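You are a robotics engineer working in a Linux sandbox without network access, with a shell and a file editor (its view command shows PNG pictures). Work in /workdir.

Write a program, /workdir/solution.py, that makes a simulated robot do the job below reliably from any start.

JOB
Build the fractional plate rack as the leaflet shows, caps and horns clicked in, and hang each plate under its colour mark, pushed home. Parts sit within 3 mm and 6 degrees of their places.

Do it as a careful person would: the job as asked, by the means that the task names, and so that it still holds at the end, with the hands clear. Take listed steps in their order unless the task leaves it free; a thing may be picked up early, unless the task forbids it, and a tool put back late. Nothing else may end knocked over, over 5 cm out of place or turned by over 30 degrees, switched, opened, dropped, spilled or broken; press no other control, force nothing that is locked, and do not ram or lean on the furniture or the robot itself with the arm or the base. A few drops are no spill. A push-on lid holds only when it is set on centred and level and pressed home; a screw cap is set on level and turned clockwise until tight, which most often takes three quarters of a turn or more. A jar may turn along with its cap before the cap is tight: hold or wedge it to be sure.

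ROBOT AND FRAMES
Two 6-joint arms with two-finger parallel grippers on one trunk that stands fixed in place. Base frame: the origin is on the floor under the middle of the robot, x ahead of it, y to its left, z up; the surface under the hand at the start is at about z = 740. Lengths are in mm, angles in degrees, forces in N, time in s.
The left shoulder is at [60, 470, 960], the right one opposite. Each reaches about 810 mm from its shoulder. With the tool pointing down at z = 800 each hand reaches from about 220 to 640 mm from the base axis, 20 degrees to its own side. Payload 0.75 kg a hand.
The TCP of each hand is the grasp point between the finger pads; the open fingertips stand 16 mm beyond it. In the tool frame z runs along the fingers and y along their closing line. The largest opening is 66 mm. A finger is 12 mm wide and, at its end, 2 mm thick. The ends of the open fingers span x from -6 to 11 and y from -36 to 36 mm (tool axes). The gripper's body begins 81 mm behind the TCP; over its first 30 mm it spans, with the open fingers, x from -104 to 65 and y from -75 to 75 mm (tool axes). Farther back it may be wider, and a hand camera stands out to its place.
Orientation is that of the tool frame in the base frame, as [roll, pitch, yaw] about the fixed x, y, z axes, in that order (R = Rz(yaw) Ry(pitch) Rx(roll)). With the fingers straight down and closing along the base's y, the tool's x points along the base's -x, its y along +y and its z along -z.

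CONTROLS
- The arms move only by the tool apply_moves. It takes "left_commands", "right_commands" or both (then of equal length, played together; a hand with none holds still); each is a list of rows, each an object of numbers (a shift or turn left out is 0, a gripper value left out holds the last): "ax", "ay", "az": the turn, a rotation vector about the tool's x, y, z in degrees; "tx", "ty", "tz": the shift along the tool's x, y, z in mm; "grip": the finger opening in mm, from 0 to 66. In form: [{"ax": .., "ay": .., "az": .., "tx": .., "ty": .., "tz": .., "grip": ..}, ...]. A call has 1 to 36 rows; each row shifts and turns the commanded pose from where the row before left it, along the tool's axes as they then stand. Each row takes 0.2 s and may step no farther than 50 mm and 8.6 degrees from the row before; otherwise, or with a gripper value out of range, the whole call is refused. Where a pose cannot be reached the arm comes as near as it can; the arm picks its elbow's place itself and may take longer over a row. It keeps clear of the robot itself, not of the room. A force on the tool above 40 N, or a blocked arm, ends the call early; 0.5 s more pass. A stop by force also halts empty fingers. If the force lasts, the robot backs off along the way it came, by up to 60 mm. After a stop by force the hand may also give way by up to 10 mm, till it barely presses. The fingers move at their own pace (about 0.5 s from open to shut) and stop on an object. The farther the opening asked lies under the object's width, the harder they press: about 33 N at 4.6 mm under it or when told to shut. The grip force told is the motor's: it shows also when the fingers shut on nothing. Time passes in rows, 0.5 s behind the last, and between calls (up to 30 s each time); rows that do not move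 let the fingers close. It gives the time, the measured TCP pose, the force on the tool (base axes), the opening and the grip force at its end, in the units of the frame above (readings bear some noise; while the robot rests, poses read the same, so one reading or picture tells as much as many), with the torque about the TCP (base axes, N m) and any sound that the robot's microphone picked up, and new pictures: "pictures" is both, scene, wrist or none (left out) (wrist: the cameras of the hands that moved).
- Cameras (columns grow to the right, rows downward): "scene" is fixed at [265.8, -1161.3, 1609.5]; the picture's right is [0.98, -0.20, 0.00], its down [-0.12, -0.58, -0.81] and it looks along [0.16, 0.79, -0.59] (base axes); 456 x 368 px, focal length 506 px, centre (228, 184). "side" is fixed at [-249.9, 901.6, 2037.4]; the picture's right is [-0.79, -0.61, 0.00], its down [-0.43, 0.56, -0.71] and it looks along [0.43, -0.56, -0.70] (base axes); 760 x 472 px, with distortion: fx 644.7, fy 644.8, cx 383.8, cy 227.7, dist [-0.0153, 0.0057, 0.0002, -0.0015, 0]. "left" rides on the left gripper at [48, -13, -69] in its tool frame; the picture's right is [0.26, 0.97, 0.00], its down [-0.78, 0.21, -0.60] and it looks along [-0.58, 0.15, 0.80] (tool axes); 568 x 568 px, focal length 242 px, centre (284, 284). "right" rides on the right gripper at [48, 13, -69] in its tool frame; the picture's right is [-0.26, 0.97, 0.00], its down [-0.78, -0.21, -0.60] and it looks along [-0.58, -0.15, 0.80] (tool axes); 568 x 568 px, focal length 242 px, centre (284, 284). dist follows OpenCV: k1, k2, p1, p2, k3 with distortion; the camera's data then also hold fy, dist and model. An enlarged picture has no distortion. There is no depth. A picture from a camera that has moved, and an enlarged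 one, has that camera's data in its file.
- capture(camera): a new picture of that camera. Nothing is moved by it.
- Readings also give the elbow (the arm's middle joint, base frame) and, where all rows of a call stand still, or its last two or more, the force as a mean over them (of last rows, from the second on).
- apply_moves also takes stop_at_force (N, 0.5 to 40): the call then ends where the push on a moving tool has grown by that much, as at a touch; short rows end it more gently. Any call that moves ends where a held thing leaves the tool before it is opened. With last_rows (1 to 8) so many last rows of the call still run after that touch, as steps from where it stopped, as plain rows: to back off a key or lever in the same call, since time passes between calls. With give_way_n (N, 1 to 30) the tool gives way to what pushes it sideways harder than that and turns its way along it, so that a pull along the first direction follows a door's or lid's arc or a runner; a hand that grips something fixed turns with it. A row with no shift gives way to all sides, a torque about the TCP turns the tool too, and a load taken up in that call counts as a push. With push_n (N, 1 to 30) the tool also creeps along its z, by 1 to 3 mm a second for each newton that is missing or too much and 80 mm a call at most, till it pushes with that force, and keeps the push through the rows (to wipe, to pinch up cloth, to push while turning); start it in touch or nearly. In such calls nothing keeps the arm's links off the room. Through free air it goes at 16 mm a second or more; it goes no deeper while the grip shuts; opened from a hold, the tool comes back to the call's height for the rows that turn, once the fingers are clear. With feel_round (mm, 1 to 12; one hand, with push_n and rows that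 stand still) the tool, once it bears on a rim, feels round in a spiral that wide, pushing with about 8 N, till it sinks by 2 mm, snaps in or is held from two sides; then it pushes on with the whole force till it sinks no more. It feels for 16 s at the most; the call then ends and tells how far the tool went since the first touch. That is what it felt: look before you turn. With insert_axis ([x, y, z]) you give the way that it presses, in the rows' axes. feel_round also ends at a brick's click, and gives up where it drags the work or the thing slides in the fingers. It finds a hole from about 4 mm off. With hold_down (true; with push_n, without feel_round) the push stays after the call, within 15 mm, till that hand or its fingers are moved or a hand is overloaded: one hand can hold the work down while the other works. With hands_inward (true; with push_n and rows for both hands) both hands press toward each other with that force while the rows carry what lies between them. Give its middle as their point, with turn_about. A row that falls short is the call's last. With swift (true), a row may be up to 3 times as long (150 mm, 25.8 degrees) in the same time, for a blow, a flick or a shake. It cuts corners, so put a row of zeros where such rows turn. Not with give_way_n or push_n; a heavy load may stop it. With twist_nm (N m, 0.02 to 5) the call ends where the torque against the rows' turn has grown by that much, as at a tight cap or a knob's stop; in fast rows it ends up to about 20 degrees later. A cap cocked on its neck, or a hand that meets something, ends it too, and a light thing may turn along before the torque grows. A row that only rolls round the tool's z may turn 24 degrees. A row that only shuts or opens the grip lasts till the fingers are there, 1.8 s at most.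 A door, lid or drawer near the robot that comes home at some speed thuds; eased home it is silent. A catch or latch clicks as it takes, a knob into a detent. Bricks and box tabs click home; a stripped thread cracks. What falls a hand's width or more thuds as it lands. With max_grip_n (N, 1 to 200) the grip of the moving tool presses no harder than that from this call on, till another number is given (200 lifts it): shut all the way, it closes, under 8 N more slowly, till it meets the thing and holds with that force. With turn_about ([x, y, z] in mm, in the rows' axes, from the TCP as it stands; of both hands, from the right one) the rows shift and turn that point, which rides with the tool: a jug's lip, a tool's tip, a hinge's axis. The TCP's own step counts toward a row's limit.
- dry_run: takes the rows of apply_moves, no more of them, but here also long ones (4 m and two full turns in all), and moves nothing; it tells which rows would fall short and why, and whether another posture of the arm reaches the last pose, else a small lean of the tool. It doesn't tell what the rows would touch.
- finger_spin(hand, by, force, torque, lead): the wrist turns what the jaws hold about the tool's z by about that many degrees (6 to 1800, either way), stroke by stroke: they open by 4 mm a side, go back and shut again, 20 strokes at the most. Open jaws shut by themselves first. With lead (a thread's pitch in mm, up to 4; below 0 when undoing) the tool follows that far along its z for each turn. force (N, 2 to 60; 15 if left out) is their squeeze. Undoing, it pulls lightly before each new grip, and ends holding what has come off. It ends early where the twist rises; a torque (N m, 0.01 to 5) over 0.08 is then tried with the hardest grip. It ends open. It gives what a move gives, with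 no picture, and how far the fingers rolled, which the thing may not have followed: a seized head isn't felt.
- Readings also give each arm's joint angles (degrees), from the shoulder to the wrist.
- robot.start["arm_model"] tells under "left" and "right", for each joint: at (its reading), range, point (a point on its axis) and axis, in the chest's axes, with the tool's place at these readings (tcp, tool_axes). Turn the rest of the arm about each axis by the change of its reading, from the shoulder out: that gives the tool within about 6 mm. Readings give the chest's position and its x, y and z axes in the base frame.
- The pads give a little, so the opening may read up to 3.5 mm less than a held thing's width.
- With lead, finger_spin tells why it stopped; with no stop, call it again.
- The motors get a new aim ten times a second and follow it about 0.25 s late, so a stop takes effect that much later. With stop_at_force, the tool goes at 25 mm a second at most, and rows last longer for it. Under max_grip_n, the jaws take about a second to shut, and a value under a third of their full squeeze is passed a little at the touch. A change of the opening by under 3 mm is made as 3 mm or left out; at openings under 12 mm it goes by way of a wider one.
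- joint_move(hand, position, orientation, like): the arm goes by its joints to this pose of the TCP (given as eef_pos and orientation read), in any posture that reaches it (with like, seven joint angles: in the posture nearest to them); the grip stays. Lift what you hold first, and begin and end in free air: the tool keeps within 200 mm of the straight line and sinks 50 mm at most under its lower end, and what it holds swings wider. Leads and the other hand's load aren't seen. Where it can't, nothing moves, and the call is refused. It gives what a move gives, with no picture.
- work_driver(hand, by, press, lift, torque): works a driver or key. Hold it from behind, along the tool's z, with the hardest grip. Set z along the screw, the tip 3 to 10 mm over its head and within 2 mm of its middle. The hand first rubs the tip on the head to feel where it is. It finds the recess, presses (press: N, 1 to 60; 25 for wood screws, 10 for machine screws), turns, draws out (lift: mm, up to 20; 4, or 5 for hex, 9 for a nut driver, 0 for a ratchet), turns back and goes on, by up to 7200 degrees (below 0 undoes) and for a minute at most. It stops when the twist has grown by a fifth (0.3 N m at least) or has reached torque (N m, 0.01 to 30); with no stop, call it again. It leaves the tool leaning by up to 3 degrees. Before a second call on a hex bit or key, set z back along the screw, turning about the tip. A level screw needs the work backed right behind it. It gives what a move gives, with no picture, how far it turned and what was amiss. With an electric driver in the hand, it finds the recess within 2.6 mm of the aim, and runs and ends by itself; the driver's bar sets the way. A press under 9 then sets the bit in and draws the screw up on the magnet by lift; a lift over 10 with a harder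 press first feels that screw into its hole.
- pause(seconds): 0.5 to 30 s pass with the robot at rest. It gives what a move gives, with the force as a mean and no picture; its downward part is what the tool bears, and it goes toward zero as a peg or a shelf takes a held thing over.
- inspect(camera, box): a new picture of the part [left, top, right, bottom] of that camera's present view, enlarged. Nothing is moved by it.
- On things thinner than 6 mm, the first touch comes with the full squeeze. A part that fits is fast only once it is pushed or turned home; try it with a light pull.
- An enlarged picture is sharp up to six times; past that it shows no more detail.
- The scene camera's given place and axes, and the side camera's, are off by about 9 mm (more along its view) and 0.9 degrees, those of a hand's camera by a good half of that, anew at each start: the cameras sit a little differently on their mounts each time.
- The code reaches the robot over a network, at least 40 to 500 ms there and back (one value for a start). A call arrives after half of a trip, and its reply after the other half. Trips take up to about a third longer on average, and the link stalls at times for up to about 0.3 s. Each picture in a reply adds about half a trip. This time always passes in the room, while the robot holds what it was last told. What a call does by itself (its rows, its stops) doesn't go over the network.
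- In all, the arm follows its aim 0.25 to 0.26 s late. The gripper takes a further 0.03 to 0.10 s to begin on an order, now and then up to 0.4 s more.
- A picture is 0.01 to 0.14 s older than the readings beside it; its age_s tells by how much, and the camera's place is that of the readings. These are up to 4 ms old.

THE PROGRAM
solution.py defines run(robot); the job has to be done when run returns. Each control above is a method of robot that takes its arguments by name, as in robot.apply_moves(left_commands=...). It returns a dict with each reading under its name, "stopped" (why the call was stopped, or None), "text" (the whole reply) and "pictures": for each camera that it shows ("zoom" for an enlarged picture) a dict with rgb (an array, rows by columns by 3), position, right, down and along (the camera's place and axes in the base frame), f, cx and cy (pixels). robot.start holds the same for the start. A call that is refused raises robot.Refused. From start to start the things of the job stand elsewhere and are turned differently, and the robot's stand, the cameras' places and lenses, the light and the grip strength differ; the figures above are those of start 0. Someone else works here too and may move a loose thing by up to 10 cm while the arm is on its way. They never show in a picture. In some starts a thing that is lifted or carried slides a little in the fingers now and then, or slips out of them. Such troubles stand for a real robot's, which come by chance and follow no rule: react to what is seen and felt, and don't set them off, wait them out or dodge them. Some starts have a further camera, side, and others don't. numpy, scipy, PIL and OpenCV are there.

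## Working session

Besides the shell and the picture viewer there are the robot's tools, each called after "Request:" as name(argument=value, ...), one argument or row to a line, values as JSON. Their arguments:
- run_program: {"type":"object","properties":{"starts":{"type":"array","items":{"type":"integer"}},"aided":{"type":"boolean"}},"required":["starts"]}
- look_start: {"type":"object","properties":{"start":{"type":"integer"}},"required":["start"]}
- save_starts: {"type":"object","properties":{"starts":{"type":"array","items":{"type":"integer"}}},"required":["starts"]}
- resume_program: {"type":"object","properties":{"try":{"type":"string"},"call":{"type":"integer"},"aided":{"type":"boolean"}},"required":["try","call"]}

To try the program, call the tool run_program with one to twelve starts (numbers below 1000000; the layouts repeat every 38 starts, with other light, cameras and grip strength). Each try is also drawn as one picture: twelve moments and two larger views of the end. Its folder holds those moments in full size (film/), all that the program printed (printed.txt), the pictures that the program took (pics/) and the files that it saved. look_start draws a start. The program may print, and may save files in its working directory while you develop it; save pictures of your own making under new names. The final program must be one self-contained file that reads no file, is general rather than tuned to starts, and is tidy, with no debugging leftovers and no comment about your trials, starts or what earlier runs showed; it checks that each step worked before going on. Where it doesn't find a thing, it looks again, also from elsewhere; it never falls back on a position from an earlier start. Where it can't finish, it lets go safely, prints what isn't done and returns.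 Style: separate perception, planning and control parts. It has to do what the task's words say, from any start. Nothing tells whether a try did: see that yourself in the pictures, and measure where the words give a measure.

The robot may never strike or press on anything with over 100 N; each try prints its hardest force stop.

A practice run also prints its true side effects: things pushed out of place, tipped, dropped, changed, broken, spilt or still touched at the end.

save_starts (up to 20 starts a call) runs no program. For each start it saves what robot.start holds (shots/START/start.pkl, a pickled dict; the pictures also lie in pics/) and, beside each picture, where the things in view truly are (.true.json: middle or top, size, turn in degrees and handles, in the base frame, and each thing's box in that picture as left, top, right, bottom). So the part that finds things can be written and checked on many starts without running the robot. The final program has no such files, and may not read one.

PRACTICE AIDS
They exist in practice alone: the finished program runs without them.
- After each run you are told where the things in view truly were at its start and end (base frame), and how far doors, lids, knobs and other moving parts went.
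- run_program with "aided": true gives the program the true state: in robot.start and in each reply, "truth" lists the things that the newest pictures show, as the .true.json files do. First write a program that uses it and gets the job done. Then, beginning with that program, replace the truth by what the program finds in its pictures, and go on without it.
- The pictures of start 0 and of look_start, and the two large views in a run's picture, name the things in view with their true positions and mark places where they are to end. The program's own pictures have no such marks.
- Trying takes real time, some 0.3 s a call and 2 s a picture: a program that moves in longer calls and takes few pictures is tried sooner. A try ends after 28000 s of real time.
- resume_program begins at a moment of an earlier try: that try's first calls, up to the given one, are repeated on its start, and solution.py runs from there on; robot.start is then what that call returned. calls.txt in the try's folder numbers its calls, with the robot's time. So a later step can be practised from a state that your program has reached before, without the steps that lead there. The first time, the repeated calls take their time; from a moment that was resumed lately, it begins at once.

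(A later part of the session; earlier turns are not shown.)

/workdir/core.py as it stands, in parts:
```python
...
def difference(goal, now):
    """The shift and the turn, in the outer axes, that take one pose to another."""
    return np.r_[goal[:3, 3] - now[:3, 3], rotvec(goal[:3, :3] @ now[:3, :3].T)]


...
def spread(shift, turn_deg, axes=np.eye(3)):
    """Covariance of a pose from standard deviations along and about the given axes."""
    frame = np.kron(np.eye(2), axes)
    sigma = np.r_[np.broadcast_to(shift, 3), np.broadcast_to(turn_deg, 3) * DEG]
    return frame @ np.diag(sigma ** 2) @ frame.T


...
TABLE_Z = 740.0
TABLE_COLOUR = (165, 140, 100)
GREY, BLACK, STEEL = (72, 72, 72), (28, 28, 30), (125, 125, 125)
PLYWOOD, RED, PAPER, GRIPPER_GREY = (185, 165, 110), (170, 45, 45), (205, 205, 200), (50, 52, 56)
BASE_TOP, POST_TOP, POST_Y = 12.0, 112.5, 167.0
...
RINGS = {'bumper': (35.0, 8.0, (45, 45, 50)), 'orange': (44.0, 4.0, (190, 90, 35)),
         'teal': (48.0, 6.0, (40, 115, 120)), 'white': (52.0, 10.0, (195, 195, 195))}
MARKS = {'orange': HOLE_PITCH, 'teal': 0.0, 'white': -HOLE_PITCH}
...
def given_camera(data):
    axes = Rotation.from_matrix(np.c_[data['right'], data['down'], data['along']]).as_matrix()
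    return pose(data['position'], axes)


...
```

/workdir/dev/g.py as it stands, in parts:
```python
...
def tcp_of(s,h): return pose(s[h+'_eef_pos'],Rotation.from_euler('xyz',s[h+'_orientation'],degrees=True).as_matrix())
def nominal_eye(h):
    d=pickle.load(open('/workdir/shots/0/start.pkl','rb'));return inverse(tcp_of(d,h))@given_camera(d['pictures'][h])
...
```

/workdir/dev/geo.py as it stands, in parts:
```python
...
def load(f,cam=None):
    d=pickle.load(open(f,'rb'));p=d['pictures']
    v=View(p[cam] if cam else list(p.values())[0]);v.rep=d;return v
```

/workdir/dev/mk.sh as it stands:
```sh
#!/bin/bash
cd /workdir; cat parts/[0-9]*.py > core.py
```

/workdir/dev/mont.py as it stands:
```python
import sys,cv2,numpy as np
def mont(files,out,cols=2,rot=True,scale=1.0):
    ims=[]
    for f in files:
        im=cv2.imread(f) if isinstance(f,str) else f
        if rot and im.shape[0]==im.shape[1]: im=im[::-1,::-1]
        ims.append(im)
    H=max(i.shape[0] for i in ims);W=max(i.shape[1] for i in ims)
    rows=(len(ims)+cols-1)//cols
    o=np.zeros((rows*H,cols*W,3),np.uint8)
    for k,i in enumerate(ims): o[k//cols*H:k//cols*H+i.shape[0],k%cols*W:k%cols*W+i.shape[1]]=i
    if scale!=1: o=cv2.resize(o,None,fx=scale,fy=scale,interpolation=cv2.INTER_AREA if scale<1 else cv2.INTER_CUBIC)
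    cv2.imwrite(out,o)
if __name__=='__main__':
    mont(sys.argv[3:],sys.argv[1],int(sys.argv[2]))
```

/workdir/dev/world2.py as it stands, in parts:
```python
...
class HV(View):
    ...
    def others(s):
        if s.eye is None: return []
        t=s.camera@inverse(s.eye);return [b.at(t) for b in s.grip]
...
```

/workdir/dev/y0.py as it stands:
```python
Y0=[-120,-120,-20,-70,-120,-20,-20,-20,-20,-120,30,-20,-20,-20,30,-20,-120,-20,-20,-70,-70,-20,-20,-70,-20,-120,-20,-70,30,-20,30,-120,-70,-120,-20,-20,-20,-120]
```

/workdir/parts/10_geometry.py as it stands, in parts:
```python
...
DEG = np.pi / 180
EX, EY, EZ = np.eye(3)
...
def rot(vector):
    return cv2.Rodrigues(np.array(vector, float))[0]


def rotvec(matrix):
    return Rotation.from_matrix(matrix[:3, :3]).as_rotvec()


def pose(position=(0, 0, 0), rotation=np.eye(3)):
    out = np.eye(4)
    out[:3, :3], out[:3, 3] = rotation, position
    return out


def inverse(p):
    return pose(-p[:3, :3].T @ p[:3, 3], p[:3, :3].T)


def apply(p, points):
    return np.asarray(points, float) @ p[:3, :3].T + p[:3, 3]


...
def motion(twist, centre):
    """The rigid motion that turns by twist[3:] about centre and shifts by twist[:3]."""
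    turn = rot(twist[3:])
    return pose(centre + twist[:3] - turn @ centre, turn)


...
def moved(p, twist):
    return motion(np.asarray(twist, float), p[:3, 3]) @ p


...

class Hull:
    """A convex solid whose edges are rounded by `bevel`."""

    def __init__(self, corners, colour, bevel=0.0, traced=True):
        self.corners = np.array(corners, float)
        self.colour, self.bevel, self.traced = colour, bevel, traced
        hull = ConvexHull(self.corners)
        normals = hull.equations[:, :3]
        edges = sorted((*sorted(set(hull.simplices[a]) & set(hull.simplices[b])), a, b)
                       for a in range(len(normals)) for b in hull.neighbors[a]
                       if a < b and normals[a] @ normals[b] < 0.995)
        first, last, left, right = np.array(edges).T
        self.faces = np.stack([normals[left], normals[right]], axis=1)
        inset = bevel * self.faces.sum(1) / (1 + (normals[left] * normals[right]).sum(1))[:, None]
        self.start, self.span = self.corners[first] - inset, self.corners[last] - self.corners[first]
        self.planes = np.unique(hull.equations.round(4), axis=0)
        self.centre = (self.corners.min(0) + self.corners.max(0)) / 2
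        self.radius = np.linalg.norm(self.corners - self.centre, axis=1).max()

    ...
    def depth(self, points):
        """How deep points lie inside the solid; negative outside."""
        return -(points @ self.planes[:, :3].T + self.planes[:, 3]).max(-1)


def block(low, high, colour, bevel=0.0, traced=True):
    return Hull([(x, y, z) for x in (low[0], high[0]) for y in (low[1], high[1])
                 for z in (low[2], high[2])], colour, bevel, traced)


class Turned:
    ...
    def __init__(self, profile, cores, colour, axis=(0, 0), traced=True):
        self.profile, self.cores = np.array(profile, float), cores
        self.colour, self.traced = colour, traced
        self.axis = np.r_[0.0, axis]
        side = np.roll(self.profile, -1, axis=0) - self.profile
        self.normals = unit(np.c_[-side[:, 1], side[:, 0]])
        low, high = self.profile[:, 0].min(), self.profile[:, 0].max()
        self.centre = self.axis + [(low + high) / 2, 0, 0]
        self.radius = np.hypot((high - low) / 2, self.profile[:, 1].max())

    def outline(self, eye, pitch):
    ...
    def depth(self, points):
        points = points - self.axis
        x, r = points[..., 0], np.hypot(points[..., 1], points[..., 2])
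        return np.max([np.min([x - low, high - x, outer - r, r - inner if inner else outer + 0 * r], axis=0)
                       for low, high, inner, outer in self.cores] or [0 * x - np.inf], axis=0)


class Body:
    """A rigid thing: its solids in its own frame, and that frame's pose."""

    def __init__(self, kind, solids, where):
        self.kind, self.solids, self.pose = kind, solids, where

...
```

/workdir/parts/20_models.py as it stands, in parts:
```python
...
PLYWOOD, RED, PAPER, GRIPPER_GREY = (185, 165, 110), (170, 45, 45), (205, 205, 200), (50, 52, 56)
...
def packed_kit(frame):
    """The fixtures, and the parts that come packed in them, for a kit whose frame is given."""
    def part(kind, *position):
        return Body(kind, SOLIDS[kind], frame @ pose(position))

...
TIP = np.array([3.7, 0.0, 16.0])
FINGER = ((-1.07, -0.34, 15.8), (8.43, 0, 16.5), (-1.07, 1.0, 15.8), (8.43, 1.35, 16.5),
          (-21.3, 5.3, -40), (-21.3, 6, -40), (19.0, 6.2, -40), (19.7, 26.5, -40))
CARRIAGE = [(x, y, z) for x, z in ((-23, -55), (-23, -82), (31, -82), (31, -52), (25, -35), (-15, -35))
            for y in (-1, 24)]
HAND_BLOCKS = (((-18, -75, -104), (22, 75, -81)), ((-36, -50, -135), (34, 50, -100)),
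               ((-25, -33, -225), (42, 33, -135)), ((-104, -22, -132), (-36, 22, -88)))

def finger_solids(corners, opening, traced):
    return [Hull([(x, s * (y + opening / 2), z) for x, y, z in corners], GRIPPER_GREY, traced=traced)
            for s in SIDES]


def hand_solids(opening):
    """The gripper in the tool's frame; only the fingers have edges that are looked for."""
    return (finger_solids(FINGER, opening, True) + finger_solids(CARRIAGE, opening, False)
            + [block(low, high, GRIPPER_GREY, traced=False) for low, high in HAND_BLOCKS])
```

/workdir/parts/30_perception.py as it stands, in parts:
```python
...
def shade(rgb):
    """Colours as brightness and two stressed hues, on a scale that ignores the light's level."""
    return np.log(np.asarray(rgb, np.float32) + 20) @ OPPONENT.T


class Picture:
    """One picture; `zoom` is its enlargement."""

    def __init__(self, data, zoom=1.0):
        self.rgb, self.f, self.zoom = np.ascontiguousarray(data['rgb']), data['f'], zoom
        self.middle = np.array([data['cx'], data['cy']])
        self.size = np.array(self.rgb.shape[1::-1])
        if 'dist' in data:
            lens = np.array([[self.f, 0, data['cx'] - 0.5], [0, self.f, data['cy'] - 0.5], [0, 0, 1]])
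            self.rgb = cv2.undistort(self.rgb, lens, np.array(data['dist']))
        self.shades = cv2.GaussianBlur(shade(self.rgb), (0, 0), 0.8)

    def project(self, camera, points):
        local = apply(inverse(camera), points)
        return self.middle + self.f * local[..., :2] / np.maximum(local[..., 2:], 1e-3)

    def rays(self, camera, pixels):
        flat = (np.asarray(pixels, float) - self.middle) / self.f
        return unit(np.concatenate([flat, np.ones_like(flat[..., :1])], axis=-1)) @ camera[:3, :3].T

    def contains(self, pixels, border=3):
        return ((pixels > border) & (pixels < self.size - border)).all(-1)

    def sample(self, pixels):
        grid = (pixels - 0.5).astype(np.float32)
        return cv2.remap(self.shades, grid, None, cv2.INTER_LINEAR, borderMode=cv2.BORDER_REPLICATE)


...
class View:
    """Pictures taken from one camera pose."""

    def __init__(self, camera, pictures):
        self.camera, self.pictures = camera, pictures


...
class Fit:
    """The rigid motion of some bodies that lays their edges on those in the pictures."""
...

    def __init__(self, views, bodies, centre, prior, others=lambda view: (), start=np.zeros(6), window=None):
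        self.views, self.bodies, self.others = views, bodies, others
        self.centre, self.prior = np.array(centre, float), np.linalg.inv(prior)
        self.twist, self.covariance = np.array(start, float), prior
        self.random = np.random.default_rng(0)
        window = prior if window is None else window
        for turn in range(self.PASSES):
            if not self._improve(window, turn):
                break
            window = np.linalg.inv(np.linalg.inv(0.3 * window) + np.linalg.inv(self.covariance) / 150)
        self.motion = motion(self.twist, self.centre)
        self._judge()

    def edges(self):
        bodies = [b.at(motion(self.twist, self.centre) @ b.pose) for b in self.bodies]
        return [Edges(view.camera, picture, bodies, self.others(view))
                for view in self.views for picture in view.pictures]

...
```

View /workdir/tmp/a.png

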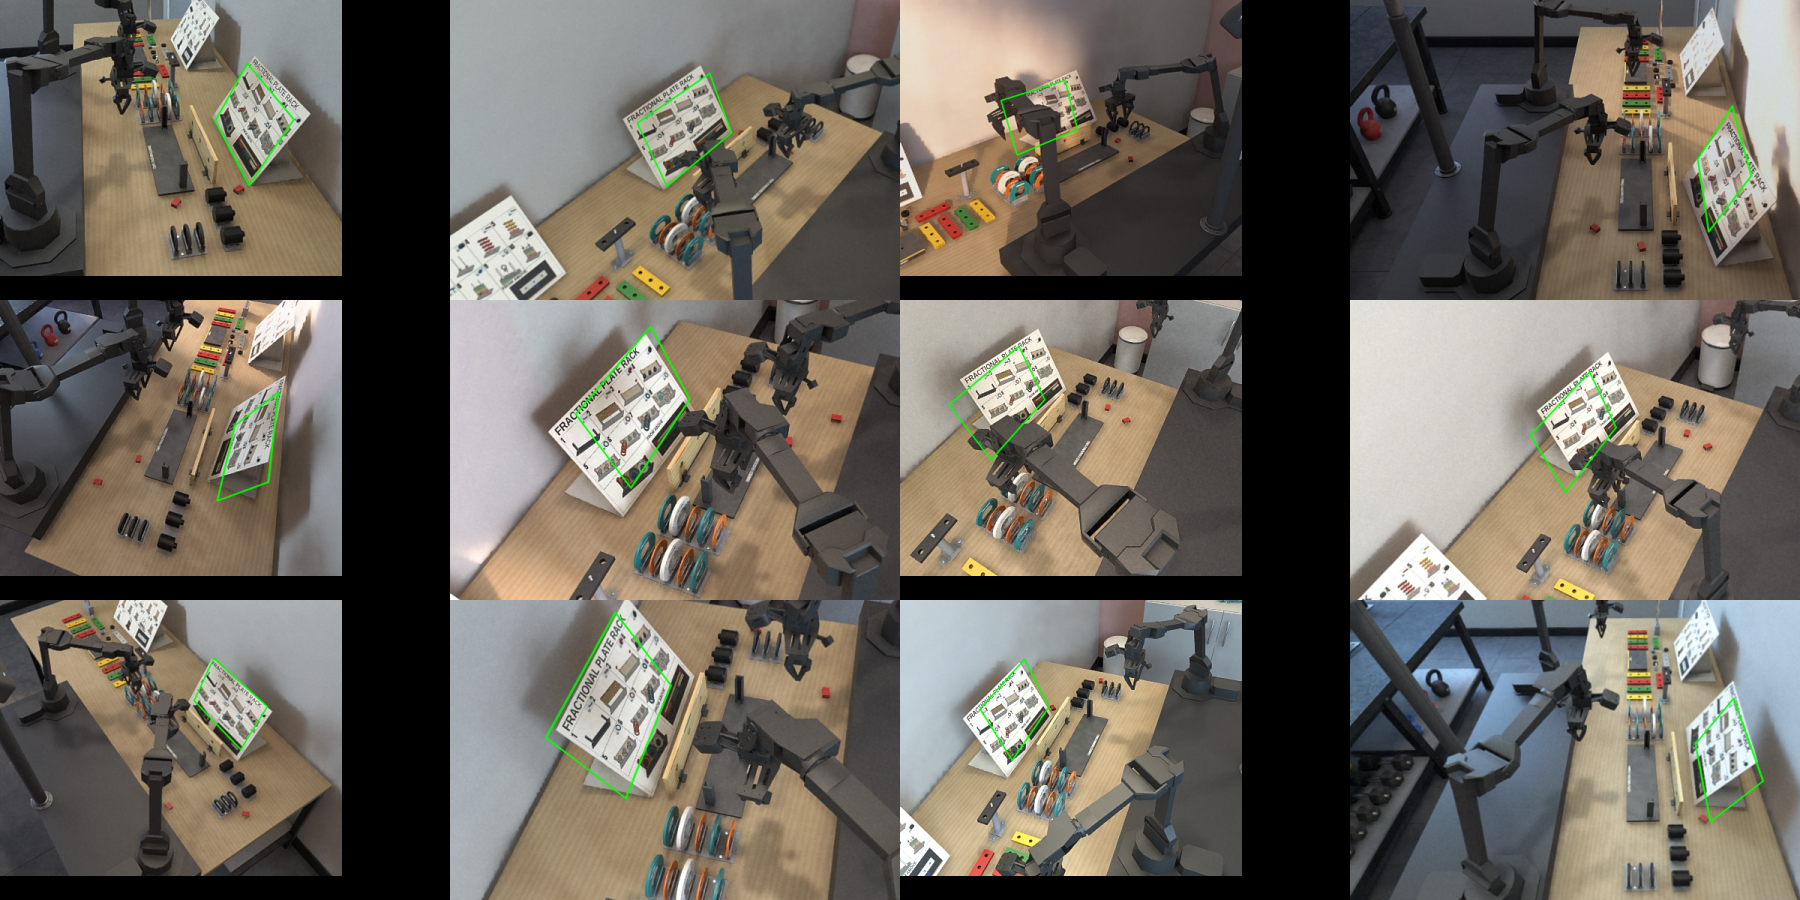

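```bash
cd /workdir; df -h . | tail -1; cat > /tmp/t.py <<'E'
from g import *
r=pickle.load(open('runs/005_start0/a1.pkl','rb'));print(r.keys());p=list(r['pictures'].values())[0];print({k:v for k,v in p.items() if k!='rgb'})
print(r['state']['text']); print(r['state'].keys())
d=pickle.load(open('shots/0/start.pkl','rb'))
print(difference(given_camera(p),tcp_of(r['state'],'right')@nominal_eye('right'))*[1,1,1,57.3,57.3,57.3])
print(nominal_eye('right').round(4),nominal_eye('left').round(4))
print(d['arm_model']['right'])
E
./py /tmp/t.py | cut -c1-900; cat runs/008_start0/printed.txt | cut -c1-330 | head -8;  cat runs/008_start0/calls.txt | cut -c1-200 | head -5
```

```text
/dev/vda        252G  1.9G   80G   3% /
dict_keys(['stopped', 'text', 'taken', 'truth', 'pictures', 'state'])
{'position': array([ 491.1, -285.7,  968.7]), 'right': array([0.26, 0.97, 0.01]), 'down': array([ 0.78, -0.21,  0.59]), 'along': array([ 0.57, -0.15, -0.81]), 'f': 242.0, 'cx': 284.0, 'cy': 284.0, 'age_s': 0.038}
time_s: 5.9
left_eef_pos: [369.1, 195.1, 996.9]
left_orientation: [179.1, -1.0, 179.8]
left_wrist_force: [-2.4, 1.6, 0.1]
left_torque: [-0.05, -0.01, -0.01]
left_grip_width: 66.0
left_grasp_force: 0.0
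left_joint angles: [41.6, 12.2, 0.0, 86.2, 0.0, 83.0, 41.4]
left_elbow: [151.1, 389.1, 1241.1]
right_eef_pos: [538.3, -297.5, 899.8]
right_orientation: [179.6, -0.5, -179.9]
right_wrist_force: [-9.5, -2.5, -0.3]
right_torque: [-0.1, 0.05, -0.07]
right_grip_width: 66.0
right_grasp_force: 0.1
right_joint angles: [19.6, 34.5, 0.0, 69.8, 0.6, 76.1, 19.4]
right_elbow: [266.2, -397.1, 1173.9]
right joints allow a turn about the tool's z of: [150.0, -190.0]
chest position: [-0.1, -0.2, 960.0]
chest axes: [[1.0, 0.0, 0.0], [0.0, 1.0, 0.0], [0.0, 0.0, 1.0]]
dict_keys(['stopped', 'text', 'time_s', 'left_eef_pos', 'left_orientation', 'left_wrist_force', 'left_torque', 'left_grip_width', 'left_grasp_force', 'left_joint angles', 'left_elbow', 'right_eef_pos', 'right_orientation', 'right_wrist_force', 'right_torque', 'right_grip_width', 'right_grasp_force', 'right_joint angles', 'right_elbow', "right joints allow a turn about the tool's z of", 'chest position', 'chest axes', 'truth'])
[ 0.19  0.1   0.06  0.03 -0.11 -0.04]
[[ -0.26  -0.78  -0.58  47.97]
 [  0.97  -0.21  -0.15  12.26]
 [ -0.    -0.6    0.8  -68.34]
 [  0.     0.     0.     1.  ]] [[  0.26  -0.78  -0.58  47.17]
 [  0.97   0.21   0.15 -11.98]
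 [ -0.    -0.6    0.8  -70.54]
 [  0.     0.     0.     1.  ]]
{'at': [51.25, 13.73, 0.0, 85.4, -0.03, 82.09, 50.93], 'range': [[-175.0, 175.0], [-104.0, 70.0], [0.0, 0.0], [2.0, 178.0], [-175.0, 175.0], [-105.0, 126.0], [-175.0, 175.0]], 'point': [[60.0, -470.0, -48.0], [60.0, -470.0, 0.0], [60.0, -470.0, 0.0], [140.8, -369.4, 277.3], [264.4, -215.3, 245.5], [326.2, -138.3, 229.7], [324.8, -140.1, 125.0]], 'axis': [[0.0, 0.0, 1.0], [-0.7799, 0.6259, 0.0], [0.0, 0.0, 0.0], [-0.7799, 0.6259, 0.0], [0.618, 0.77, -0.1587], [-0.78, 0.6258, -0.0006], [-0.0129, -0.017, -0.9998]], 'slides': [False, False, False, False, False, False, False], 'tcp': [323.7, -141.7, 30.0], 'tool_axes': [[-0.9999, -0.0048, 0.0122], [-0.005, 0.9998, -0.0169], [-0.0121, -0.017, -0.9998]]}
hover [441.5, -196.1, 806.5] [179.5, 0.2, -179.8] [0.4, 1.6, 3.2] [-0.06, 0.01, -0.08] None 2.6 []
low [441.2, -196.3, 786.2] [179.5, 0.1, -179.8] [0.6, 0.5, 2.3] [-0.08, 0.05, -0.07] None 3.9 []
stop10 [442.2, -195.8, 767.9] [179.4, 0.3, -179.9] [0.9, 0.5, 0.2] [0.06, -0.05, -0.02] stopped in row 6 (right hand): the force on the tool changed by as much as was asked; the commanded pose now lies on the row's line, as far along as the tool got 6.3 ["stopped in row 6 (right hand): the force on the tool changed by as much as
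zero [442.2, -195.8, 767.9] [179.4, 0.3, -179.9] [1.0, 0.7, -0.1] [0.0, 0.07, 0.02] None 7.5 []
+5 [442.8, -195.4, 768.0] [179.2, 0.5, -179.9] [-3.2, -0.7, 5.3] [-0.08, 0.19, -0.06] None 8.7 []
+5 [443.3, -195.2, 767.9] [179.1, 0.6, -179.9] [-6.1, -4.9, 12.0] [-0.07, 0.31, 0.0] None 9.9 []
+5 [443.8, -194.3, 767.8] [179.0, 0.8, -179.9] [-7.7, -6.4, 19.2] [-0.14, 0.39, 0.02] None 11.1 []
+5 [444.3, -194.0, 767.8] [178.9, 1.0, -179.9] [-12.9, -9.3, 25.3] [-0.2, 0.49, 0.07] None 12.3 []
1 2.6 s apply_moves
2 3.9 s apply_moves
3 6.3 s apply_moves
4 7.5 s apply_moves
5 8.7 s apply_moves
```

```bash
cd /workdir; python3 - <<'E'
import re
s=open('parts/10_geometry.py').read()
s=s.replace('''        self.planes = np.unique(hull.equations.round(4), axis=0)
''','''        self.planes, self.triangles = np.unique(hull.equations.round(4), axis=0), self.corners[hull.simplices]
''')
s=s.replace('''        return -(points @ self.planes[:, :3].T + self.planes[:, 3]).max(-1)
''','''        return -(points @ self.planes[:, :3].T + self.planes[:, 3]).max(-1)

    def skin(self, pitch):
        """Points on the surface, the corners among them."""
        count = int(2 * self.radius / pitch) + 2
        shares = np.array([(a, b, count - a - b) for a in range(count + 1) for b in range(count + 1 - a)]) / count
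        return np.r_[self.corners, thinned((shares @ self.triangles).reshape(-1, 3), pitch)]
''')
s=s.replace('''        self.radius = np.hypot((high - low) / 2, self.profile[:, 1].max())
''','''        widest = self.profile[:, 1].max()
        self.radius = np.hypot((high - low) / 2, widest)
        self.corners = self.axis + [(x, y, z) for x in (low, high) for y in (-widest, widest)
                                    for z in (-widest, widest)]
''')
s=s.replace('''                       for low, high, inner, outer in self.cores] or [0 * x - np.inf], axis=0)
''','''                       for low, high, inner, outer in self.cores] or [0 * x - np.inf], axis=0)

    def skin(self, pitch):
        sides = zip(self.profile, np.roll(self.profile, -1, axis=0))
        rims = np.vstack([np.linspace(a, b, int(np.linalg.norm(b - a) / pitch) + 1, endpoint=False) for a, b in sides])
        return self.axis + [(x, radius * np.cos(angle), radius * np.sin(angle)) for x, radius in rims for angle in
                            np.linspace(0, 2 * np.pi, int(2 * np.pi * radius / pitch) + 1, endpoint=False)]
''')
s=s.replace('''class Hull:
''','''def thinned(points, pitch):
    return points[np.unique(np.round(points / pitch), axis=0, return_index=True)[1]]


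class Belief:
    """A mean with its covariance."""

    def __init__(self, mean, sigma):
        self.mean, self.covariance = np.array(mean, float), np.diag(np.square(sigma))

    def fade(self, part, kept, sigma):
        """Lets a part drift back toward a mean of zero and a spread of sigma."""
        scale = np.ones(len(self.mean))
        scale[part] = kept
        self.mean = self.mean * scale
        self.covariance = self.covariance * np.outer(scale, scale)
        self.covariance[part, part] += np.diag((1 - kept ** 2) * np.square(sigma))

    def observe(self, slopes, miss, noise):
        gain = self.covariance @ slopes.T @ np.linalg.inv(slopes @ self.covariance @ slopes.T + noise)
        self.mean = self.mean + gain @ miss
        self.covariance = self.covariance - gain @ slopes @ self.covariance


class Hull:
''')
open('parts/10_geometry.py','w').write(s)

s=open('parts/20_models.py').read()
a=s.index('HAND_BLOCKS');b=s.index('def finger_solids')
s=s[:a]+'''HAND_BODY = [Hull([(x, y, z) for x in (-18, 22) for y in (-75, 75) for z in (-81, -104)]
                  + [(x, y, z) for x in (-34, 36) for y in (-22, 22) for z in (-94, -108)], GRIPPER_GREY, traced=False),
             block([-34, -33, -225], [42, 33, -108], GRIPPER_GREY, traced=False),
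             block([-106, -22, -132], [-34, 22, -84], GRIPPER_GREY, traced=False)]


'''+s[b:]
s=s.replace('''    return (finger_solids(FINGER, opening, True) + finger_solids(CARRIAGE, opening, False)
            + [block(low, high, GRIPPER_GREY, traced=False) for low, high in HAND_BLOCKS])
''','''    return finger_solids(FINGER, opening, True) + finger_solids(CARRIAGE, opening, False) + HAND_BODY
''')
open('parts/20_models.py','w').write(s)
E
cat > parts/40_arm.py <<'E'


# ======================================================================================
# The arms' model: kinematics, the errors of the readings, and the joints' play
# ======================================================================================

SHOULDERS = {'left': np.array([60.0, 470.0, 960.0]), 'right': np.array([60.0, -470.0, 960.0])}
UPPER_ARM, FOREARM, WRIST_TO_TCP, ELBOW_OFFSET = 305.94, 300.0, 200.0, np.arctan2(60, 300)
FLANGE = rot([0, -np.pi / 2, 0]) @ np.diag([-1.0, 1.0, -1.0])


def elbow_of(side, q):
    return SHOULDERS[side] + UPPER_ARM * rot(EZ * q[0]) @ rot(EY * (q[1] + ELBOW_OFFSET)) @ EZ


def forward(side, q):
    """The tool's pose for six joint angles."""
    forearm = rot(EZ * q[0]) @ rot(EY * (q[1] + q[2] - np.pi / 2))
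    axes = forearm @ rot(EX * q[3]) @ rot(EY * q[4]) @ rot(EX * q[5]) @ FLANGE
    return pose(elbow_of(side, q) + FOREARM * forearm[:, 0] + WRIST_TO_TCP * axes[:, 2], axes)


def backward(side, tool):
    """The joint angles for a pose of the tool, with the elbow up; None if it is out of reach."""
    wrist = tool[:3, 3] - WRIST_TO_TCP * tool[:3, 2] - SHOULDERS[side]
    cosine = (wrist @ wrist - UPPER_ARM ** 2 - FOREARM ** 2) / (2 * UPPER_ARM * FOREARM)
    if abs(cosine) > 1:
        return None
    waist, bend = np.arctan2(wrist[1], wrist[0]), np.arccos(cosine)
    rise = (np.arctan2(np.hypot(*wrist[:2]), wrist[2])
            - np.arctan2(FOREARM * np.sin(bend), UPPER_ARM + FOREARM * cosine))
    hand = (rot(EZ * waist) @ rot(EY * (rise + bend - np.pi / 2))).T @ tool[:3, :3] @ FLANGE.T
    return np.array([waist, rise - ELBOW_OFFSET, bend + ELBOW_OFFSET, np.arctan2(hand[1, 0], -hand[2, 0]),
                     np.arccos(np.clip(hand[0, 0], -1, 1)), np.arctan2(hand[0, 1], hand[0, 2])])


def pose_slopes(function, at, step=1e-5):
    """How the pose that a function gives shifts and turns with each of its arguments."""
    here = function(at)
    return np.array([difference(function(at + nudge), here) / step for nudge in step * np.eye(len(at))]).T


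def sigmas(shift, turn_deg):
    return np.r_[[shift] * 3, [turn_deg * DEG] * 3]


class Calibration:
    """Where the tool truly is for given joint readings, as learnt from what its camera sees."""

    JOINTS, STAND, TOOL, PASSING = (slice(k, k + 6) for k in (0, 6, 12, 18))
    PASSING_SIGMA = sigmas(0.6, 0.15)

    def __init__(self, side):
        self.side = side
        self.errors = Belief(np.zeros(24), np.r_[np.array([1.2, 1.2, 1.2, 3, 3, 3]) * DEG, sigmas(6, 0.5),
                                                 sigmas(1.5, 0.3), self.PASSING_SIGMA])

    def _frames(self, errors):
        return (motion(errors[self.STAND], SHOULDERS[self.side]),
                motion(errors[self.TOOL] + errors[self.PASSING], np.zeros(3)))

    def tool(self, q, errors=None):
        errors = self.errors.mean if errors is None else errors
        stand, tip = self._frames(errors)
        return stand @ forward(self.side, q + errors[self.JOINTS]) @ tip

    def joints(self, tool):
        stand, tip = self._frames(self.errors.mean)
        q = backward(self.side, inverse(stand) @ tool @ inverse(tip))
        return None if q is None else q - self.errors.mean[self.JOINTS]

    def _slopes(self, q, eye):
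        return pose_slopes(lambda errors: self.tool(q, errors) @ eye, self.errors.mean)

    def doubt(self, q, eye):
        """The covariance of the camera's pose."""
        slopes = self._slopes(q, eye)
        return slopes @ self.errors.covariance @ slopes.T

    def learn(self, q, eye, camera, covariance):
        """Takes in the camera's pose and covariance from a fit that had `doubt` as its prior."""
        slopes, before = self._slopes(q, eye), self.doubt(q, eye)
        gain = self.errors.covariance @ slopes.T @ np.linalg.inv(before)
        for _ in range(3):
            self.errors.mean = self.errors.mean + gain @ difference(camera, self.tool(q) @ eye)
        self.errors.covariance = self.errors.covariance - gain @ (before - covariance) @ gain.T

    def travelled(self, turn):
        self.errors.fade(self.PASSING, np.exp(-turn / (25 * DEG)), self.PASSING_SIGMA)


class Drive:
    """Turns wanted joint angles into rows.

    A joint comes to rest at its command plus its sag, less its play in the direction of its last
    move.  Sag, play and any error in the commanded pose as kept here are learnt from the readings.
    """

    SAG, PLAY, AIM = (slice(k, k + 6) for k in (0, 6, 12))
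    SAG_SIGMA, JITTER, LEAST_MOVE = np.full(6, 0.35 * DEG), 0.1 * DEG, 0.04 * DEG
    LONGEST_ROW, WIDEST_ROW = 48.0, 8.3 * DEG

    def __init__(self, side, q):
        self.side, self.aim, self.lead = side, forward(side, q), np.zeros(6)
        self.state = Belief(np.r_[np.zeros(6), np.array([0.28, 0.55, 0.5, 0.25, 0.25, 0.5]) * DEG, np.zeros(6)],
                            np.r_[self.SAG_SIGMA, np.full(6, 0.08 * DEG), np.zeros(6)])
        self.lose_aim(q)

    def _command(self, q):
        return forward(self.side, q + self.lead * self.state.mean[self.PLAY] - self.state.mean[self.SAG])

    def rows(self, path):
        """The rows that take the joints along a path that begins where they are."""
        rows = []
        for before, q in zip(path, path[1:]):
            self.lead = np.clip(self.lead + 2 * (q - before) / self.LEAST_MOVE, -1, 1)
            self.state.fade(self.SAG, np.exp(-0.01 - abs(q - before)[1:5].sum() / (120 * DEG)), self.SAG_SIGMA)
            start, way = self.aim, difference(self._command(q), self.aim)
            count = int(max(np.linalg.norm(way[:3]) / self.LONGEST_ROW, np.linalg.norm(way[3:]) / self.WIDEST_ROW)) + 1
            for k in range(1, count + 1):
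                step = inverse(self.aim) @ moved(start, way * k / count)
                rows.append(dict(zip(('tx', 'ty', 'tz', 'ax', 'ay', 'az'), [*step[:3, 3], *rotvec(step) / DEG])))
                self.aim = self.aim @ step
        return rows

    def learn(self, q):
        """Takes in where the joints came to rest with nothing in their way."""
        commanded = backward(self.side, self.aim)
        if commanded is None:
            return
        mean, shoulder = self.state.mean, SHOULDERS[self.side]
        aim_slopes = np.linalg.solve(pose_slopes(lambda joints: forward(self.side, joints), commanded),
                                     pose_slopes(lambda twist: motion(twist, shoulder) @ self.aim, np.zeros(6)))
        gap = commanded + mean[self.SAG] - q
        driven = abs(self.lead) == 1
        self.lead = np.where(driven, self.lead, np.clip(gap / mean[self.PLAY], -1, 1))
        self.state.observe(np.c_[np.eye(6), -np.diag(self.lead), aim_slopes], self.lead * mean[self.PLAY] - gap,
                           np.diag(np.where(driven, self.JITTER, 4 * self.JITTER) ** 2))
        self.aim = motion(self.state.mean[self.AIM], shoulder) @ self.aim
        self.state.mean[self.AIM] = 0

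    def lose_aim(self, q):
        """After the robot has changed the commanded pose by itself, guesses it from the readings."""
        self.aim = self._command(q)
        self.state.fade(self.AIM, 0.0, sigmas(4, 0.4))

    def change_load(self):
        self.state.covariance[self.SAG, self.SAG] += np.diag(self.SAG_SIGMA ** 2)
E
cat > parts/50_control.py <<'E'


# ======================================================================================
# Control: moving one arm and its fingers
# ======================================================================================

class Trouble(Exception):
    """A step has not gone as planned."""


class Arm:
    """One arm.  Poses given to it and by it are true poses of the tool in the base frame."""

    ROW_SHIFT, ROW_TURN, MOST_ROWS = 38.0, 7 * DEG, 36

    def __init__(self, robot, side):
        self.robot, self.side = robot, side
        self._read(robot.start)
        self.mount = inverse(forward(side, self.q)) @ given_camera(robot.start['pictures'][side])
        self.eye = self.mount
        self.calibration, self.drive = Calibration(side), Drive(side, self.q)
        self.held, self.hold = None, None

    def _read(self, reply):
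        axes = Rotation.from_euler('xyz', reply[f'{self.side}_orientation'], degrees=True).as_matrix()
        self.q = backward(self.side, pose(reply[f'{self.side}_eef_pos'], axes))
        self.opening, self.force = reply[f'{self.side}_grip_width'], np.array(reply[f'{self.side}_wrist_force'])
        self.reply = reply

    def _call(self, rows, **options):
        before = self.q
        self._read(self.robot.apply_moves(**{f'{self.side}_commands': rows}, **options))
        self.calibration.travelled(abs(self.q - before).sum())
        if self.held:
            self.held.pose = self.tool @ self.hold
        if self.reply['stopped']:
            self.drive.lose_aim(self.q)
        return not self.reply['stopped']

    @property
    def tool(self):
        return self.calibration.tool(self.q)

    @property
    def hand(self):
        return Body('hand', hand_solids(max(self.opening, 0.0)), self.tool)

    def straight(self, *goals):
        """The joint path along straight lines through the goals."""
        path, start = [], self.tool
        for goal in goals:
            way = difference(goal, start)
            count = int(np.linalg.norm(way[:3]) / 10 + np.linalg.norm(way[3:]) / (4 * DEG)) + 1
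            path += [self.calibration.joints(moved(start, way * k / count)) for k in range(1, count + 1)]
            start = goal
        if any(q is None for q in path) or abs(np.diff([self.q, *path], axis=0)).max() > 40 * DEG:
            raise Trouble(f'the {self.side} arm cannot follow the line')
        return path

    def _timed(self, corners, pace):
        """A joint path cut into rows, eased in and out."""
        dense = np.vstack([self.q, *(np.linspace(a, b, int(abs(b - a).max() / (5 * DEG)) + 2)[1:]
                                     for a, b in zip([self.q, *corners], corners))])
        tools = [forward(self.side, q) for q in dense]
        steps = np.array([difference(b, a) for a, b in zip(tools, tools[1:])])
        length = np.r_[0, np.cumsum(1e-6 + np.maximum.reduce([
            np.linalg.norm(steps[:, :3], axis=1) / self.ROW_SHIFT, np.linalg.norm(steps[:, 3:], axis=1) / self.ROW_TURN,
            abs(np.diff(dense, axis=0)).max(1) / (1.5 * self.ROW_TURN)]))] / pace
        speed = np.ones(int(length[-1] + 2.5))
        speed[0], speed[-2:] = 0.5, (0.5, 0.2)
        times = np.r_[0, np.cumsum(speed)] * length[-1] / speed.sum()
        return np.array([np.interp(times, length, angles) for angles in dense.T]).T

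    def follow(self, path, pace=1.0, grip=None, touching=False):
        """Goes along a joint path; `touching` says that the hand or its load may end on something."""
        rows = self.drive.rows(self._timed(path, pace))
        if grip is not None:
            rows[0]['grip'] = grip
        for first in range(0, len(rows), self.MOST_ROWS):
            if not self._call(rows[first:first + self.MOST_ROWS]):
                raise Trouble(f'the {self.side} arm {self.reply["stopped"]}')
        if not touching:
            self.drive.learn(self.q)

    def line(self, *goals, pace=0.5, grip=None, touching=False):
        self.follow(self.straight(*goals), pace, grip, touching)

    def miss(self, goal, points=(TIP,)):
        """The farthest that any of the points, given in the tool's frame, lies from its goal."""
        return np.linalg.norm(apply(goal, points) - apply(self.tool, points), axis=1).max()

    def settle(self, goal, tolerance=1.0, points=(TIP,), tries=5, grip=None):
        """Goes to a pose in free air and corrects for what the joints fall short."""
        for _ in range(tries):
            if grip is None and self.miss(goal, points) < tolerance:
                break
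            self.line(goal, grip=grip)
            grip = None

    def grip(self, opening):
        self._call([{'grip': opening}])

    def push(self, direction, force, seconds):
        """Presses along a direction, by the robot's own force control; the push stays on afterwards."""
        self._call([{}] * int(seconds / 0.2), push_n=force, insert_axis=list(self.tool[:3, :3].T @ direction))

    def take(self, part):
        self.held, self.hold = part, inverse(self.tool) @ part.pose
        self.drive.change_load()

    def release(self, opening):
        self.held = None
        self.grip(opening)
        self.drive.change_load()
E
bash dev/mk.sh; ./py -c "import core"
```

```text
(no output)
```

```bash
cd /workdir; python3 - <<'E'
s=open('parts/30_perception.py').read()
s=s.replace('''    """One picture; `zoom` is its enlargement."""

    def __init__(self, data, zoom=1.0):
        self.rgb, self.f, self.zoom = np.ascontiguousarray(data['rgb']), data['f'], zoom
''','''    """One picture, free of distortion."""

    def __init__(self, data):
        self.rgb, self.f = np.ascontiguousarray(data['rgb']), data['f']
''')
s=s.replace('''    """Pictures taken from one camera pose."""

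    def __init__(self, camera, pictures):
        self.camera, self.pictures = camera, pictures
''','''    """Pictures taken from one camera pose, and the hands that may be in the way."""

    def __init__(self, camera, pictures, hands=()):
        self.camera, self.pictures, self.hands = camera, pictures, list(hands)
''')
s=s.replace('''others=lambda view: (), start=np.zeros(6), window=None):''','''others=()):''')
s=s.replace('''np.array(start, float), prior
''','''np.zeros(6), prior
''').replace('''        window = prior if window is None else window
''','''        window = prior
''').replace("bodies, self.others(view))","bodies, [*self.others, *view.hands])")
s=s.replace('''        self.motion = motion(self.twist, self.centre)
''','''        self.motion = motion(self.twist, self.centre)
        self.pose = self.motion @ bodies[0].pose
''')
s+='''

# ======================================================================================
# Perception: looking for things by their colour
# ======================================================================================

PALETTE = shade([TABLE_COLOUR, RED, GREY, BLACK, (200, 170, 40), (50, 125, 65)]
                + [RINGS[kind][2] for kind in MARKS])
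TABLE_GRID = np.array([(x, y, TABLE_Z) for x in range(200, 740, 20) for y in range(-640, 560, 20)])


def likeness(view, colour):
    """For each pixel of a view's first picture, how likely it shows a thing of that colour."""
    picture = view.pictures[0]
    pixels = picture.project(view.camera, TABLE_GRID)
    table = picture.sample(pixels[picture.contains(pixels)][None])[0]
    wooden = table[:, 1] >= np.percentile(table[:, 1], 50)
    shades = picture.shades - np.median(table[wooden], axis=0) + PALETTE[0]
    odds = np.exp(-0.5 * (((shades[:, :, None] - PALETTE) / np.float32([0.7, 0.25, 0.25])) ** 2).sum(-1) ** 0.75)
    alike = np.linalg.norm((PALETTE - shade(colour)) * [0.25, 1, 1], axis=1) < 0.3
    return odds[..., alike].sum(-1) / (odds.sum(-1) + 1e-9)


def covered(view, bodies):
    """The pixels of a view's first picture that the bodies cover."""
    picture = view.pictures[0]
    mask = np.zeros(picture.size[::-1], np.uint8)
    for body in bodies:
        for solid in body.solids:
            points = apply(body.pose, solid.corners if isinstance(solid, Hull) else solid.skin(20))
            points = points[(points - view.camera[:3, 3]) @ view.camera[:3, 2] > 5]
            if len(points) > 2:
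                cv2.fillConvexPoly(mask, cv2.convexHull(picture.project(view.camera, points).astype(np.int32)), 1)
    return mask


def scan(view, colour, points, blur, known=(), surround=0.0):
    """The evidence for a colour at each of the points, above zero if it is there.

    Where known bodies cover a point, or it lies outside the picture, there is no evidence.
    """
    picture = view.pictures[0]
    free = 1.0 - cv2.dilate(covered(view, [*known, *view.hands]), np.ones((3, 3), np.uint8))
    alike = (likeness(view, colour) * free).astype(np.float32)
    width = blur * picture.f / np.linalg.norm(points.reshape(-1, 3).mean(0) - view.camera[:3, 3])
    evidence = (cv2.GaussianBlur(alike - np.float32(0.1 * free), (0, 0), width)
                - surround * cv2.GaussianBlur(alike, (0, 0), 4 * width))
    pixels = picture.project(view.camera, points)
    column, row = np.moveaxis(np.clip(pixels, 0, picture.size - 1).astype(int), -1, 0)
    return evidence[row, column] * picture.contains(pixels, 0)


def on_table(x, y, yaw, height=0.0):
    return pose([x, y, TABLE_Z + height], rot(yaw * EZ))


def rough_kit_frame(views):
    """The frame of the kit at which its coloured plates and its base best match the pictures."""
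    fixtures, parts = packed_kit(np.eye(4))
    samples = {RINGS[kind][2]: np.vstack([apply(p.pose, p.solids[0].skin(60)[::4]) for p in parts if p.kind == kind])
               for kind in ('orange', 'teal')}
    samples[GREY] = np.array([(x, y, BASE_TOP) for x in (-70, -25, 20) for y in range(-170, 171, 34)])
    places = np.array([(x, y, TABLE_Z) for x in range(340, 641, 10) for y in range(-400, 401, 10)])
    yaws = np.arange(-20, 21, 4) * DEG
    score = 0
    for colour, points in samples.items():
        points = places[:, None, None] + np.array([points @ rot(yaw * EZ).T for yaw in yaws])
        score += sum(scan(view, colour, points.astype(np.float32), 8).mean(-1) for view in views)
    place, yaw = np.unravel_index(score.argmax(), score.shape)
    return on_table(*places[place, :2], yaws[yaw])
'''
open('parts/30_perception.py','w').write(s)
E
bash dev/mk.sh; cat > /tmp/t.py <<'E'
from g import *
from y0 import Y0
import time
for s in range(0,38):
    d=pickle.load(open(f'shots/{s}/start.pkl','rb'));t=time.time()
    V={c:View(given_camera(p),[Picture(p)],[Body('h',hand_solids(66),tcp_of(d,h)) for h in('left','right')]) for c,p in d['pictures'].items()}
    out=[]
    for cs in(['scene'],['scene','left','right']):
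        F=rough_kit_frame([V[c] for c in cs]);out+=[F[0,3]-490,F[1,3]-Y0[s],rotvec(F)[2]/DEG]
    fx,pa=packed_kit(F);q=[]
    for c,v in V.items():
        f=Fit([v],fx+pa[1:],F[:3,3],spread([18,18,10],[1.5,1.5,4] if c in('scene','side') else [3,3,4]));q.append(f'{c} {f.quality:.2f}/{f.support:4.0f} {(f.pose[:3,3]-[490,Y0[s],740]).round()}')
    print(s,np.round(out),*q,round(time.time()-t,1))
E
./py /tmp/t.py
```

```text
0 [-10. 160.   4.   0.   0.   0.] scene 0.70/ 928 [-8. 10.  0.] right 0.70/ 494 [  3. -14.   1.] left 0.71/ 929 [-5. -7. -1.] side 0.61/ 886 [  9.   1. -18.] 2.2
1 [0. 0. 0. 0. 0. 0.] scene 0.73/ 846 [-4. -1. -1.] right 0.73/ 566 [-2. 12.  4.] left 0.00/   0 [0. 0. 0.] side 0.75/1348 [-11.  10.  -1.] 2.1
2 [-10.  20.   0. -10.  20.   0.] scene 0.60/ 752 [  2.   7. -13.] right 0.72/ 454 [ 10. -10.   5.] left 0.70/1082 [-29.  33. -30.] side 0.74/1027 [-1. -0. -2.] 2.3
3 [  0. 150.  -4. -10.   0.   0.] scene 0.70/ 856 [-14. -14.  -2.] right 0.66/ 690 [-18.  -8.  -8.] left 0.67/1008 [-14.  -6.  -1.] side 0.69/1062 [18. -7.  6.] 2.3
4 [  70. -170.   12.  -10.   20.    0.] scene 0.74/ 608 [  4. -12.  -3.] right 0.69/ 567 [ 5.  5. 10.] left 0.70/1051 [-17.   9.   3.] side 0.75/1412 [ 4.  0. 11.] 2.3
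5 [-150.  -90.  -20.    0.   10.    0.] scene 0.69/ 566 [13.  6. -8.] right 0.73/ 518 [ 7. -7.  4.] left 0.69/ 949 [  9.  32. -20.] side 0.73/1159 [-21. -11.   5.] 2.3
6 [-30.   0.   0.   0. -10.   4.] scene 0.71/ 929 [-30.  -1.  -7.] right 0.70/ 421 [14.  2. -4.] left 0.00/   0 [  0. -10.   0.] side 0.70/ 991 [ 2. -8. -9.] 2.1
7 [  0.  90.   4. -30.  10.  -8.] scene 0.71/ 856 [  8.  -0. -13.] right 0.70/ 561 [-28.  -2. -11.] left 0.72/ 973 [-22.   6. -11.] side 0.74/1527 [-0.  9.  2.] 2.3
8 [  0. 130.   4.   0.  20.  -4.] scene 0.69/ 989 [  5. -15.  -3.] right 0.74/ 518 [-9. -2. 12.] left 0.66/ 947 [ 18.  20. -15.] side 0.70/ 816 [ -9.  -0. -10.] 2.3
9 [-10. 120.   4. -10.   0.  -4.] scene 0.74/ 814 [-7. -5. -6.] right 0.72/ 566 [ -2.  -7. -12.] left 0.70/ 916 [-3.  5. -5.] side 0.67/ 882 [ -1.  -7. -19.] 2.2
10 [10. 30.  0. 10. 20.  0.] scene 0.71/ 957 [10. 28. -1.] right 0.49/  62 [21.  5. -0.] left 0.75/1185 [-7.  5. -2.] side 0.70/1051 [-5. -5.  0.] 2.2
11 [ 10. 130.  -4.   0.  10.   0.] scene 0.74/ 980 [  1.  17. -19.] right 0.75/ 551 [-19.  10. -10.] left 0.68/1080 [ -3.   7. -17.] side 0.63/ 840 [ -5.  17. -12.] 2.3
12 [-30. 230.   0. -30. 170.   0.] scene 0.39/ 671 [-23. 174.   1.] right 0.30/ 506 [-40. 174.  -9.] left 0.30/ 943 [ 22. 144.  13.] side 0.30/ 957 [ 11. 200.   6.] 2.2
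13 [ 10.   0.   0. -20.   0.  -4.] scene 0.72/1289 [ 11.  -2. -16.] right 0.65/ 537 [-12. -32. -20.] left 0.70/ 868 [-18.   4. -11.] side 0.66/ 922 [ 18. -11.   2.] 2.2
14 [ 0.  0.  0.  0. 10. -4.] scene 0.74/1135 [-0.  4. -4.] right 0.71/ 528 [ -0. -15.  -9.] left 0.68/ 969 [ 39.  16. -17.] side 0.75/ 698 [ 9.  1. -3.] 2.2
15 [10. 40.  0. 10. 30.  0.] scene 0.66/ 947 [ 18.  30. -13.] right 0.70/ 467 [6. 4. 5.] left 0.40/  11 [12. 29.  0.] side 0.71/1075 [ 5.  3. -7.] 2.1
16 [  20. -110.    8.  -10.  -50.    0.] scene 0.74/ 587 [-4.  4. -7.] right 0.43/ 528 [ -6. -58. -10.] left 0.63/ 808 [-15.  -2.  -3.] side 0.76/1302 [-9. -8. -5.] 2.3
17 [  80. -150.    8.   10.   10.    0.] scene 0.76/ 693 [ 13.   7. -15.] right 0.65/ 571 [ 16. -32.  -1.] left 0.73/ 953 [ -7.  16. -10.] side 0.75/1072 [-6.  8.  1.] 2.2
18 [ 130. -280.   20.   10.    0.    0.] scene 0.73/ 869 [  5. -12.  -1.] right 0.78/ 392 [12.  7. -3.] left 0.65/ 983 [ 11. -13.  13.] side 0.74/1345 [ 0. -5. -6.] 2.2
19 [ 20. 170.  -4. -10.   0.  -4.] scene 0.75/ 925 [ 8. -7.  8.] right 0.67/ 574 [-13.  14.  -1.] left 0.74/1030 [  7. -12.  13.] side 0.68/1094 [-11.  17.   0.] 2.2
20 [  0. -10.   0.  10. -30.   4.] scene 0.73/ 968 [-1. -7. -2.] right 0.69/ 639 [ 1. -0. -1.] left 0.00/   0 [ 10. -30.   0.] side 0.52/ 857 [  4. -13.  -9.] 2.1
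21 [ 10. 180.  -4.  10.   0.   4.] scene 0.76/ 949 [ 0. 14. -9.] right 0.73/ 451 [17. -7. -6.] left 0.60/1002 [ 7. -9. -6.] side 0.65/1259 [-2.  0.  4.] 2.2
22 [-10.  10.   0.   0.   0.   0.] scene 0.74/ 875 [-4. 18. -4.] right 0.47/ 397 [19.  6. 14.] left 0.70/1035 [11. -2. -2.] side 0.70/1399 [-3. -0. -7.] 2.3
23 [ 10. 130.  -4. -10.   0.  -4.] scene 0.72/ 837 [0. 3. 4.] right 0.68/ 614 [-1.  8. -5.] left 0.73/ 998 [ 7. -0. -3.] side 0.69/1080 [-5.  6.  1.] 2.2
24 [ 40.  10.   0.  30. -10.   4.] scene 0.78/ 991 [ 38.   7. -17.] right 0.67/ 377 [23. -3. 10.] left 0.67/1000 [ -1. -14.   6.] side 0.67/ 821 [  8. -19. -10.] 2.2
25 [-10.  20.   0.   0.  10.   0.] scene 0.62/ 877 [ -7.   4. -15.] right 0.64/ 633 [-17.  -3.  -3.] left 0.64/ 918 [17. -3.  4.] side 0.73/ 933 [ 1.  2. -5.] 2.2
26 [ 20. 190.   0. -10.   0.   4.] scene 0.70/ 904 [ 15. -11.   4.] right 0.65/ 577 [-9. -7. -3.] left 0.70/1009 [-8.  1. -5.] side 0.71/1362 [ 1.  6. -8.] 2.4
27 [-20.  20.   0.   0.  10.   0.] scene 0.73/ 862 [-23.   9.   6.] right 0.74/ 406 [-1. 10.  6.] left 0.67/1021 [-10.  12. -13.] side 0.69/1083 [-12.  -6.  -7.] 2.3
28 [ 20. 160.   0.  10.   0.   0.] scene 0.71/ 880 [ 5.  9. -5.] right 0.71/ 474 [24. -8.  4.] left 0.66/ 971 [19. -3.  5.] side 0.67/ 918 [-6. -4.  2.] 2.3
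29 [ 10. 210.  -4.   0.  20.   0.] scene 0.73/ 913 [-9. 15. 13.] right 0.77/ 561 [-15.  13.  -8.] left 0.70/ 945 [20. 16. -7.] side 0.71/ 778 [12. 12. -3.] 2.3
30 [ 10. 200.   4.  10. 170.   0.] scene 0.36/ 946 [ 15. 159.   8.] right 0.25/ 480 [  6. 151. -12.] left 0.24/ 533 [ 55. 164.   1.] side 0.25/1223 [  0. 135.   0.] 2.3
31 [  0. 140.   4. -10.  60.   0.] scene 0.45/ 809 [ 1. 88. -6.] right 0.71/ 620 [-12.   1.  -0.] left 0.14/  52 [-2. 71. -2.] side 0.69/ 941 [ 25. -13.   8.] 2.1
32 [ 10. -10.   0.  10.  10.   0.] scene 0.76/1221 [12. -0.  6.] right 0.71/ 591 [ 4. -3. -3.] left 0.72/1095 [-2. 13. -2.] side 0.67/ 917 [  5.   5. -12.] 2.3
33 [  70. -180.   12.    0. -130.   -4.] scene 0.37/ 582 [ -2. -96.   3.] right 0.25/ 582 [  18. -115.  -16.] left 0.00/   0 [   0. -130.    0.] side 0.29/ 912 [   4. -131.   -5.] 2.1
34 [ 40. 270. -12.  10. -10.   0.] scene 0.69/1075 [  5. -21.  -2.] right 0.67/ 613 [ -3. -12.  -1.] left 0.68/1006 [ -2. -18.  13.] side 0.69/ 706 [ 1.  2. -1.] 2.3
35 [10.  0.  0. 10.  0.  0.] scene 0.74/1237 [11.  7.  5.] right 0.66/ 474 [  4. -16.  -7.] left 0.65/ 802 [13.  4. -4.] side 0.69/ 610 [ 13. -18. -10.] 2.3
36 [ 20. 170.  -4.  10.  20.   0.] scene 0.74/ 875 [ 4.  3. -6.] right 0.78/ 271 [ 44. -12.  27.] left 0.72/ 930 [ 6. 14.  4.] side 0.63/1186 [  4.   4. -10.] 2.2
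37 [  0. 150.  -4. -20. -10.   0.] scene 0.70/ 860 [-20.  -5.  -9.] right 0.66/ 569 [-6.  4. -4.] left 0.65/ 817 [-20. -18.   1.] side 0.64/1229 [ 1. -1. -3.] 2.3
```

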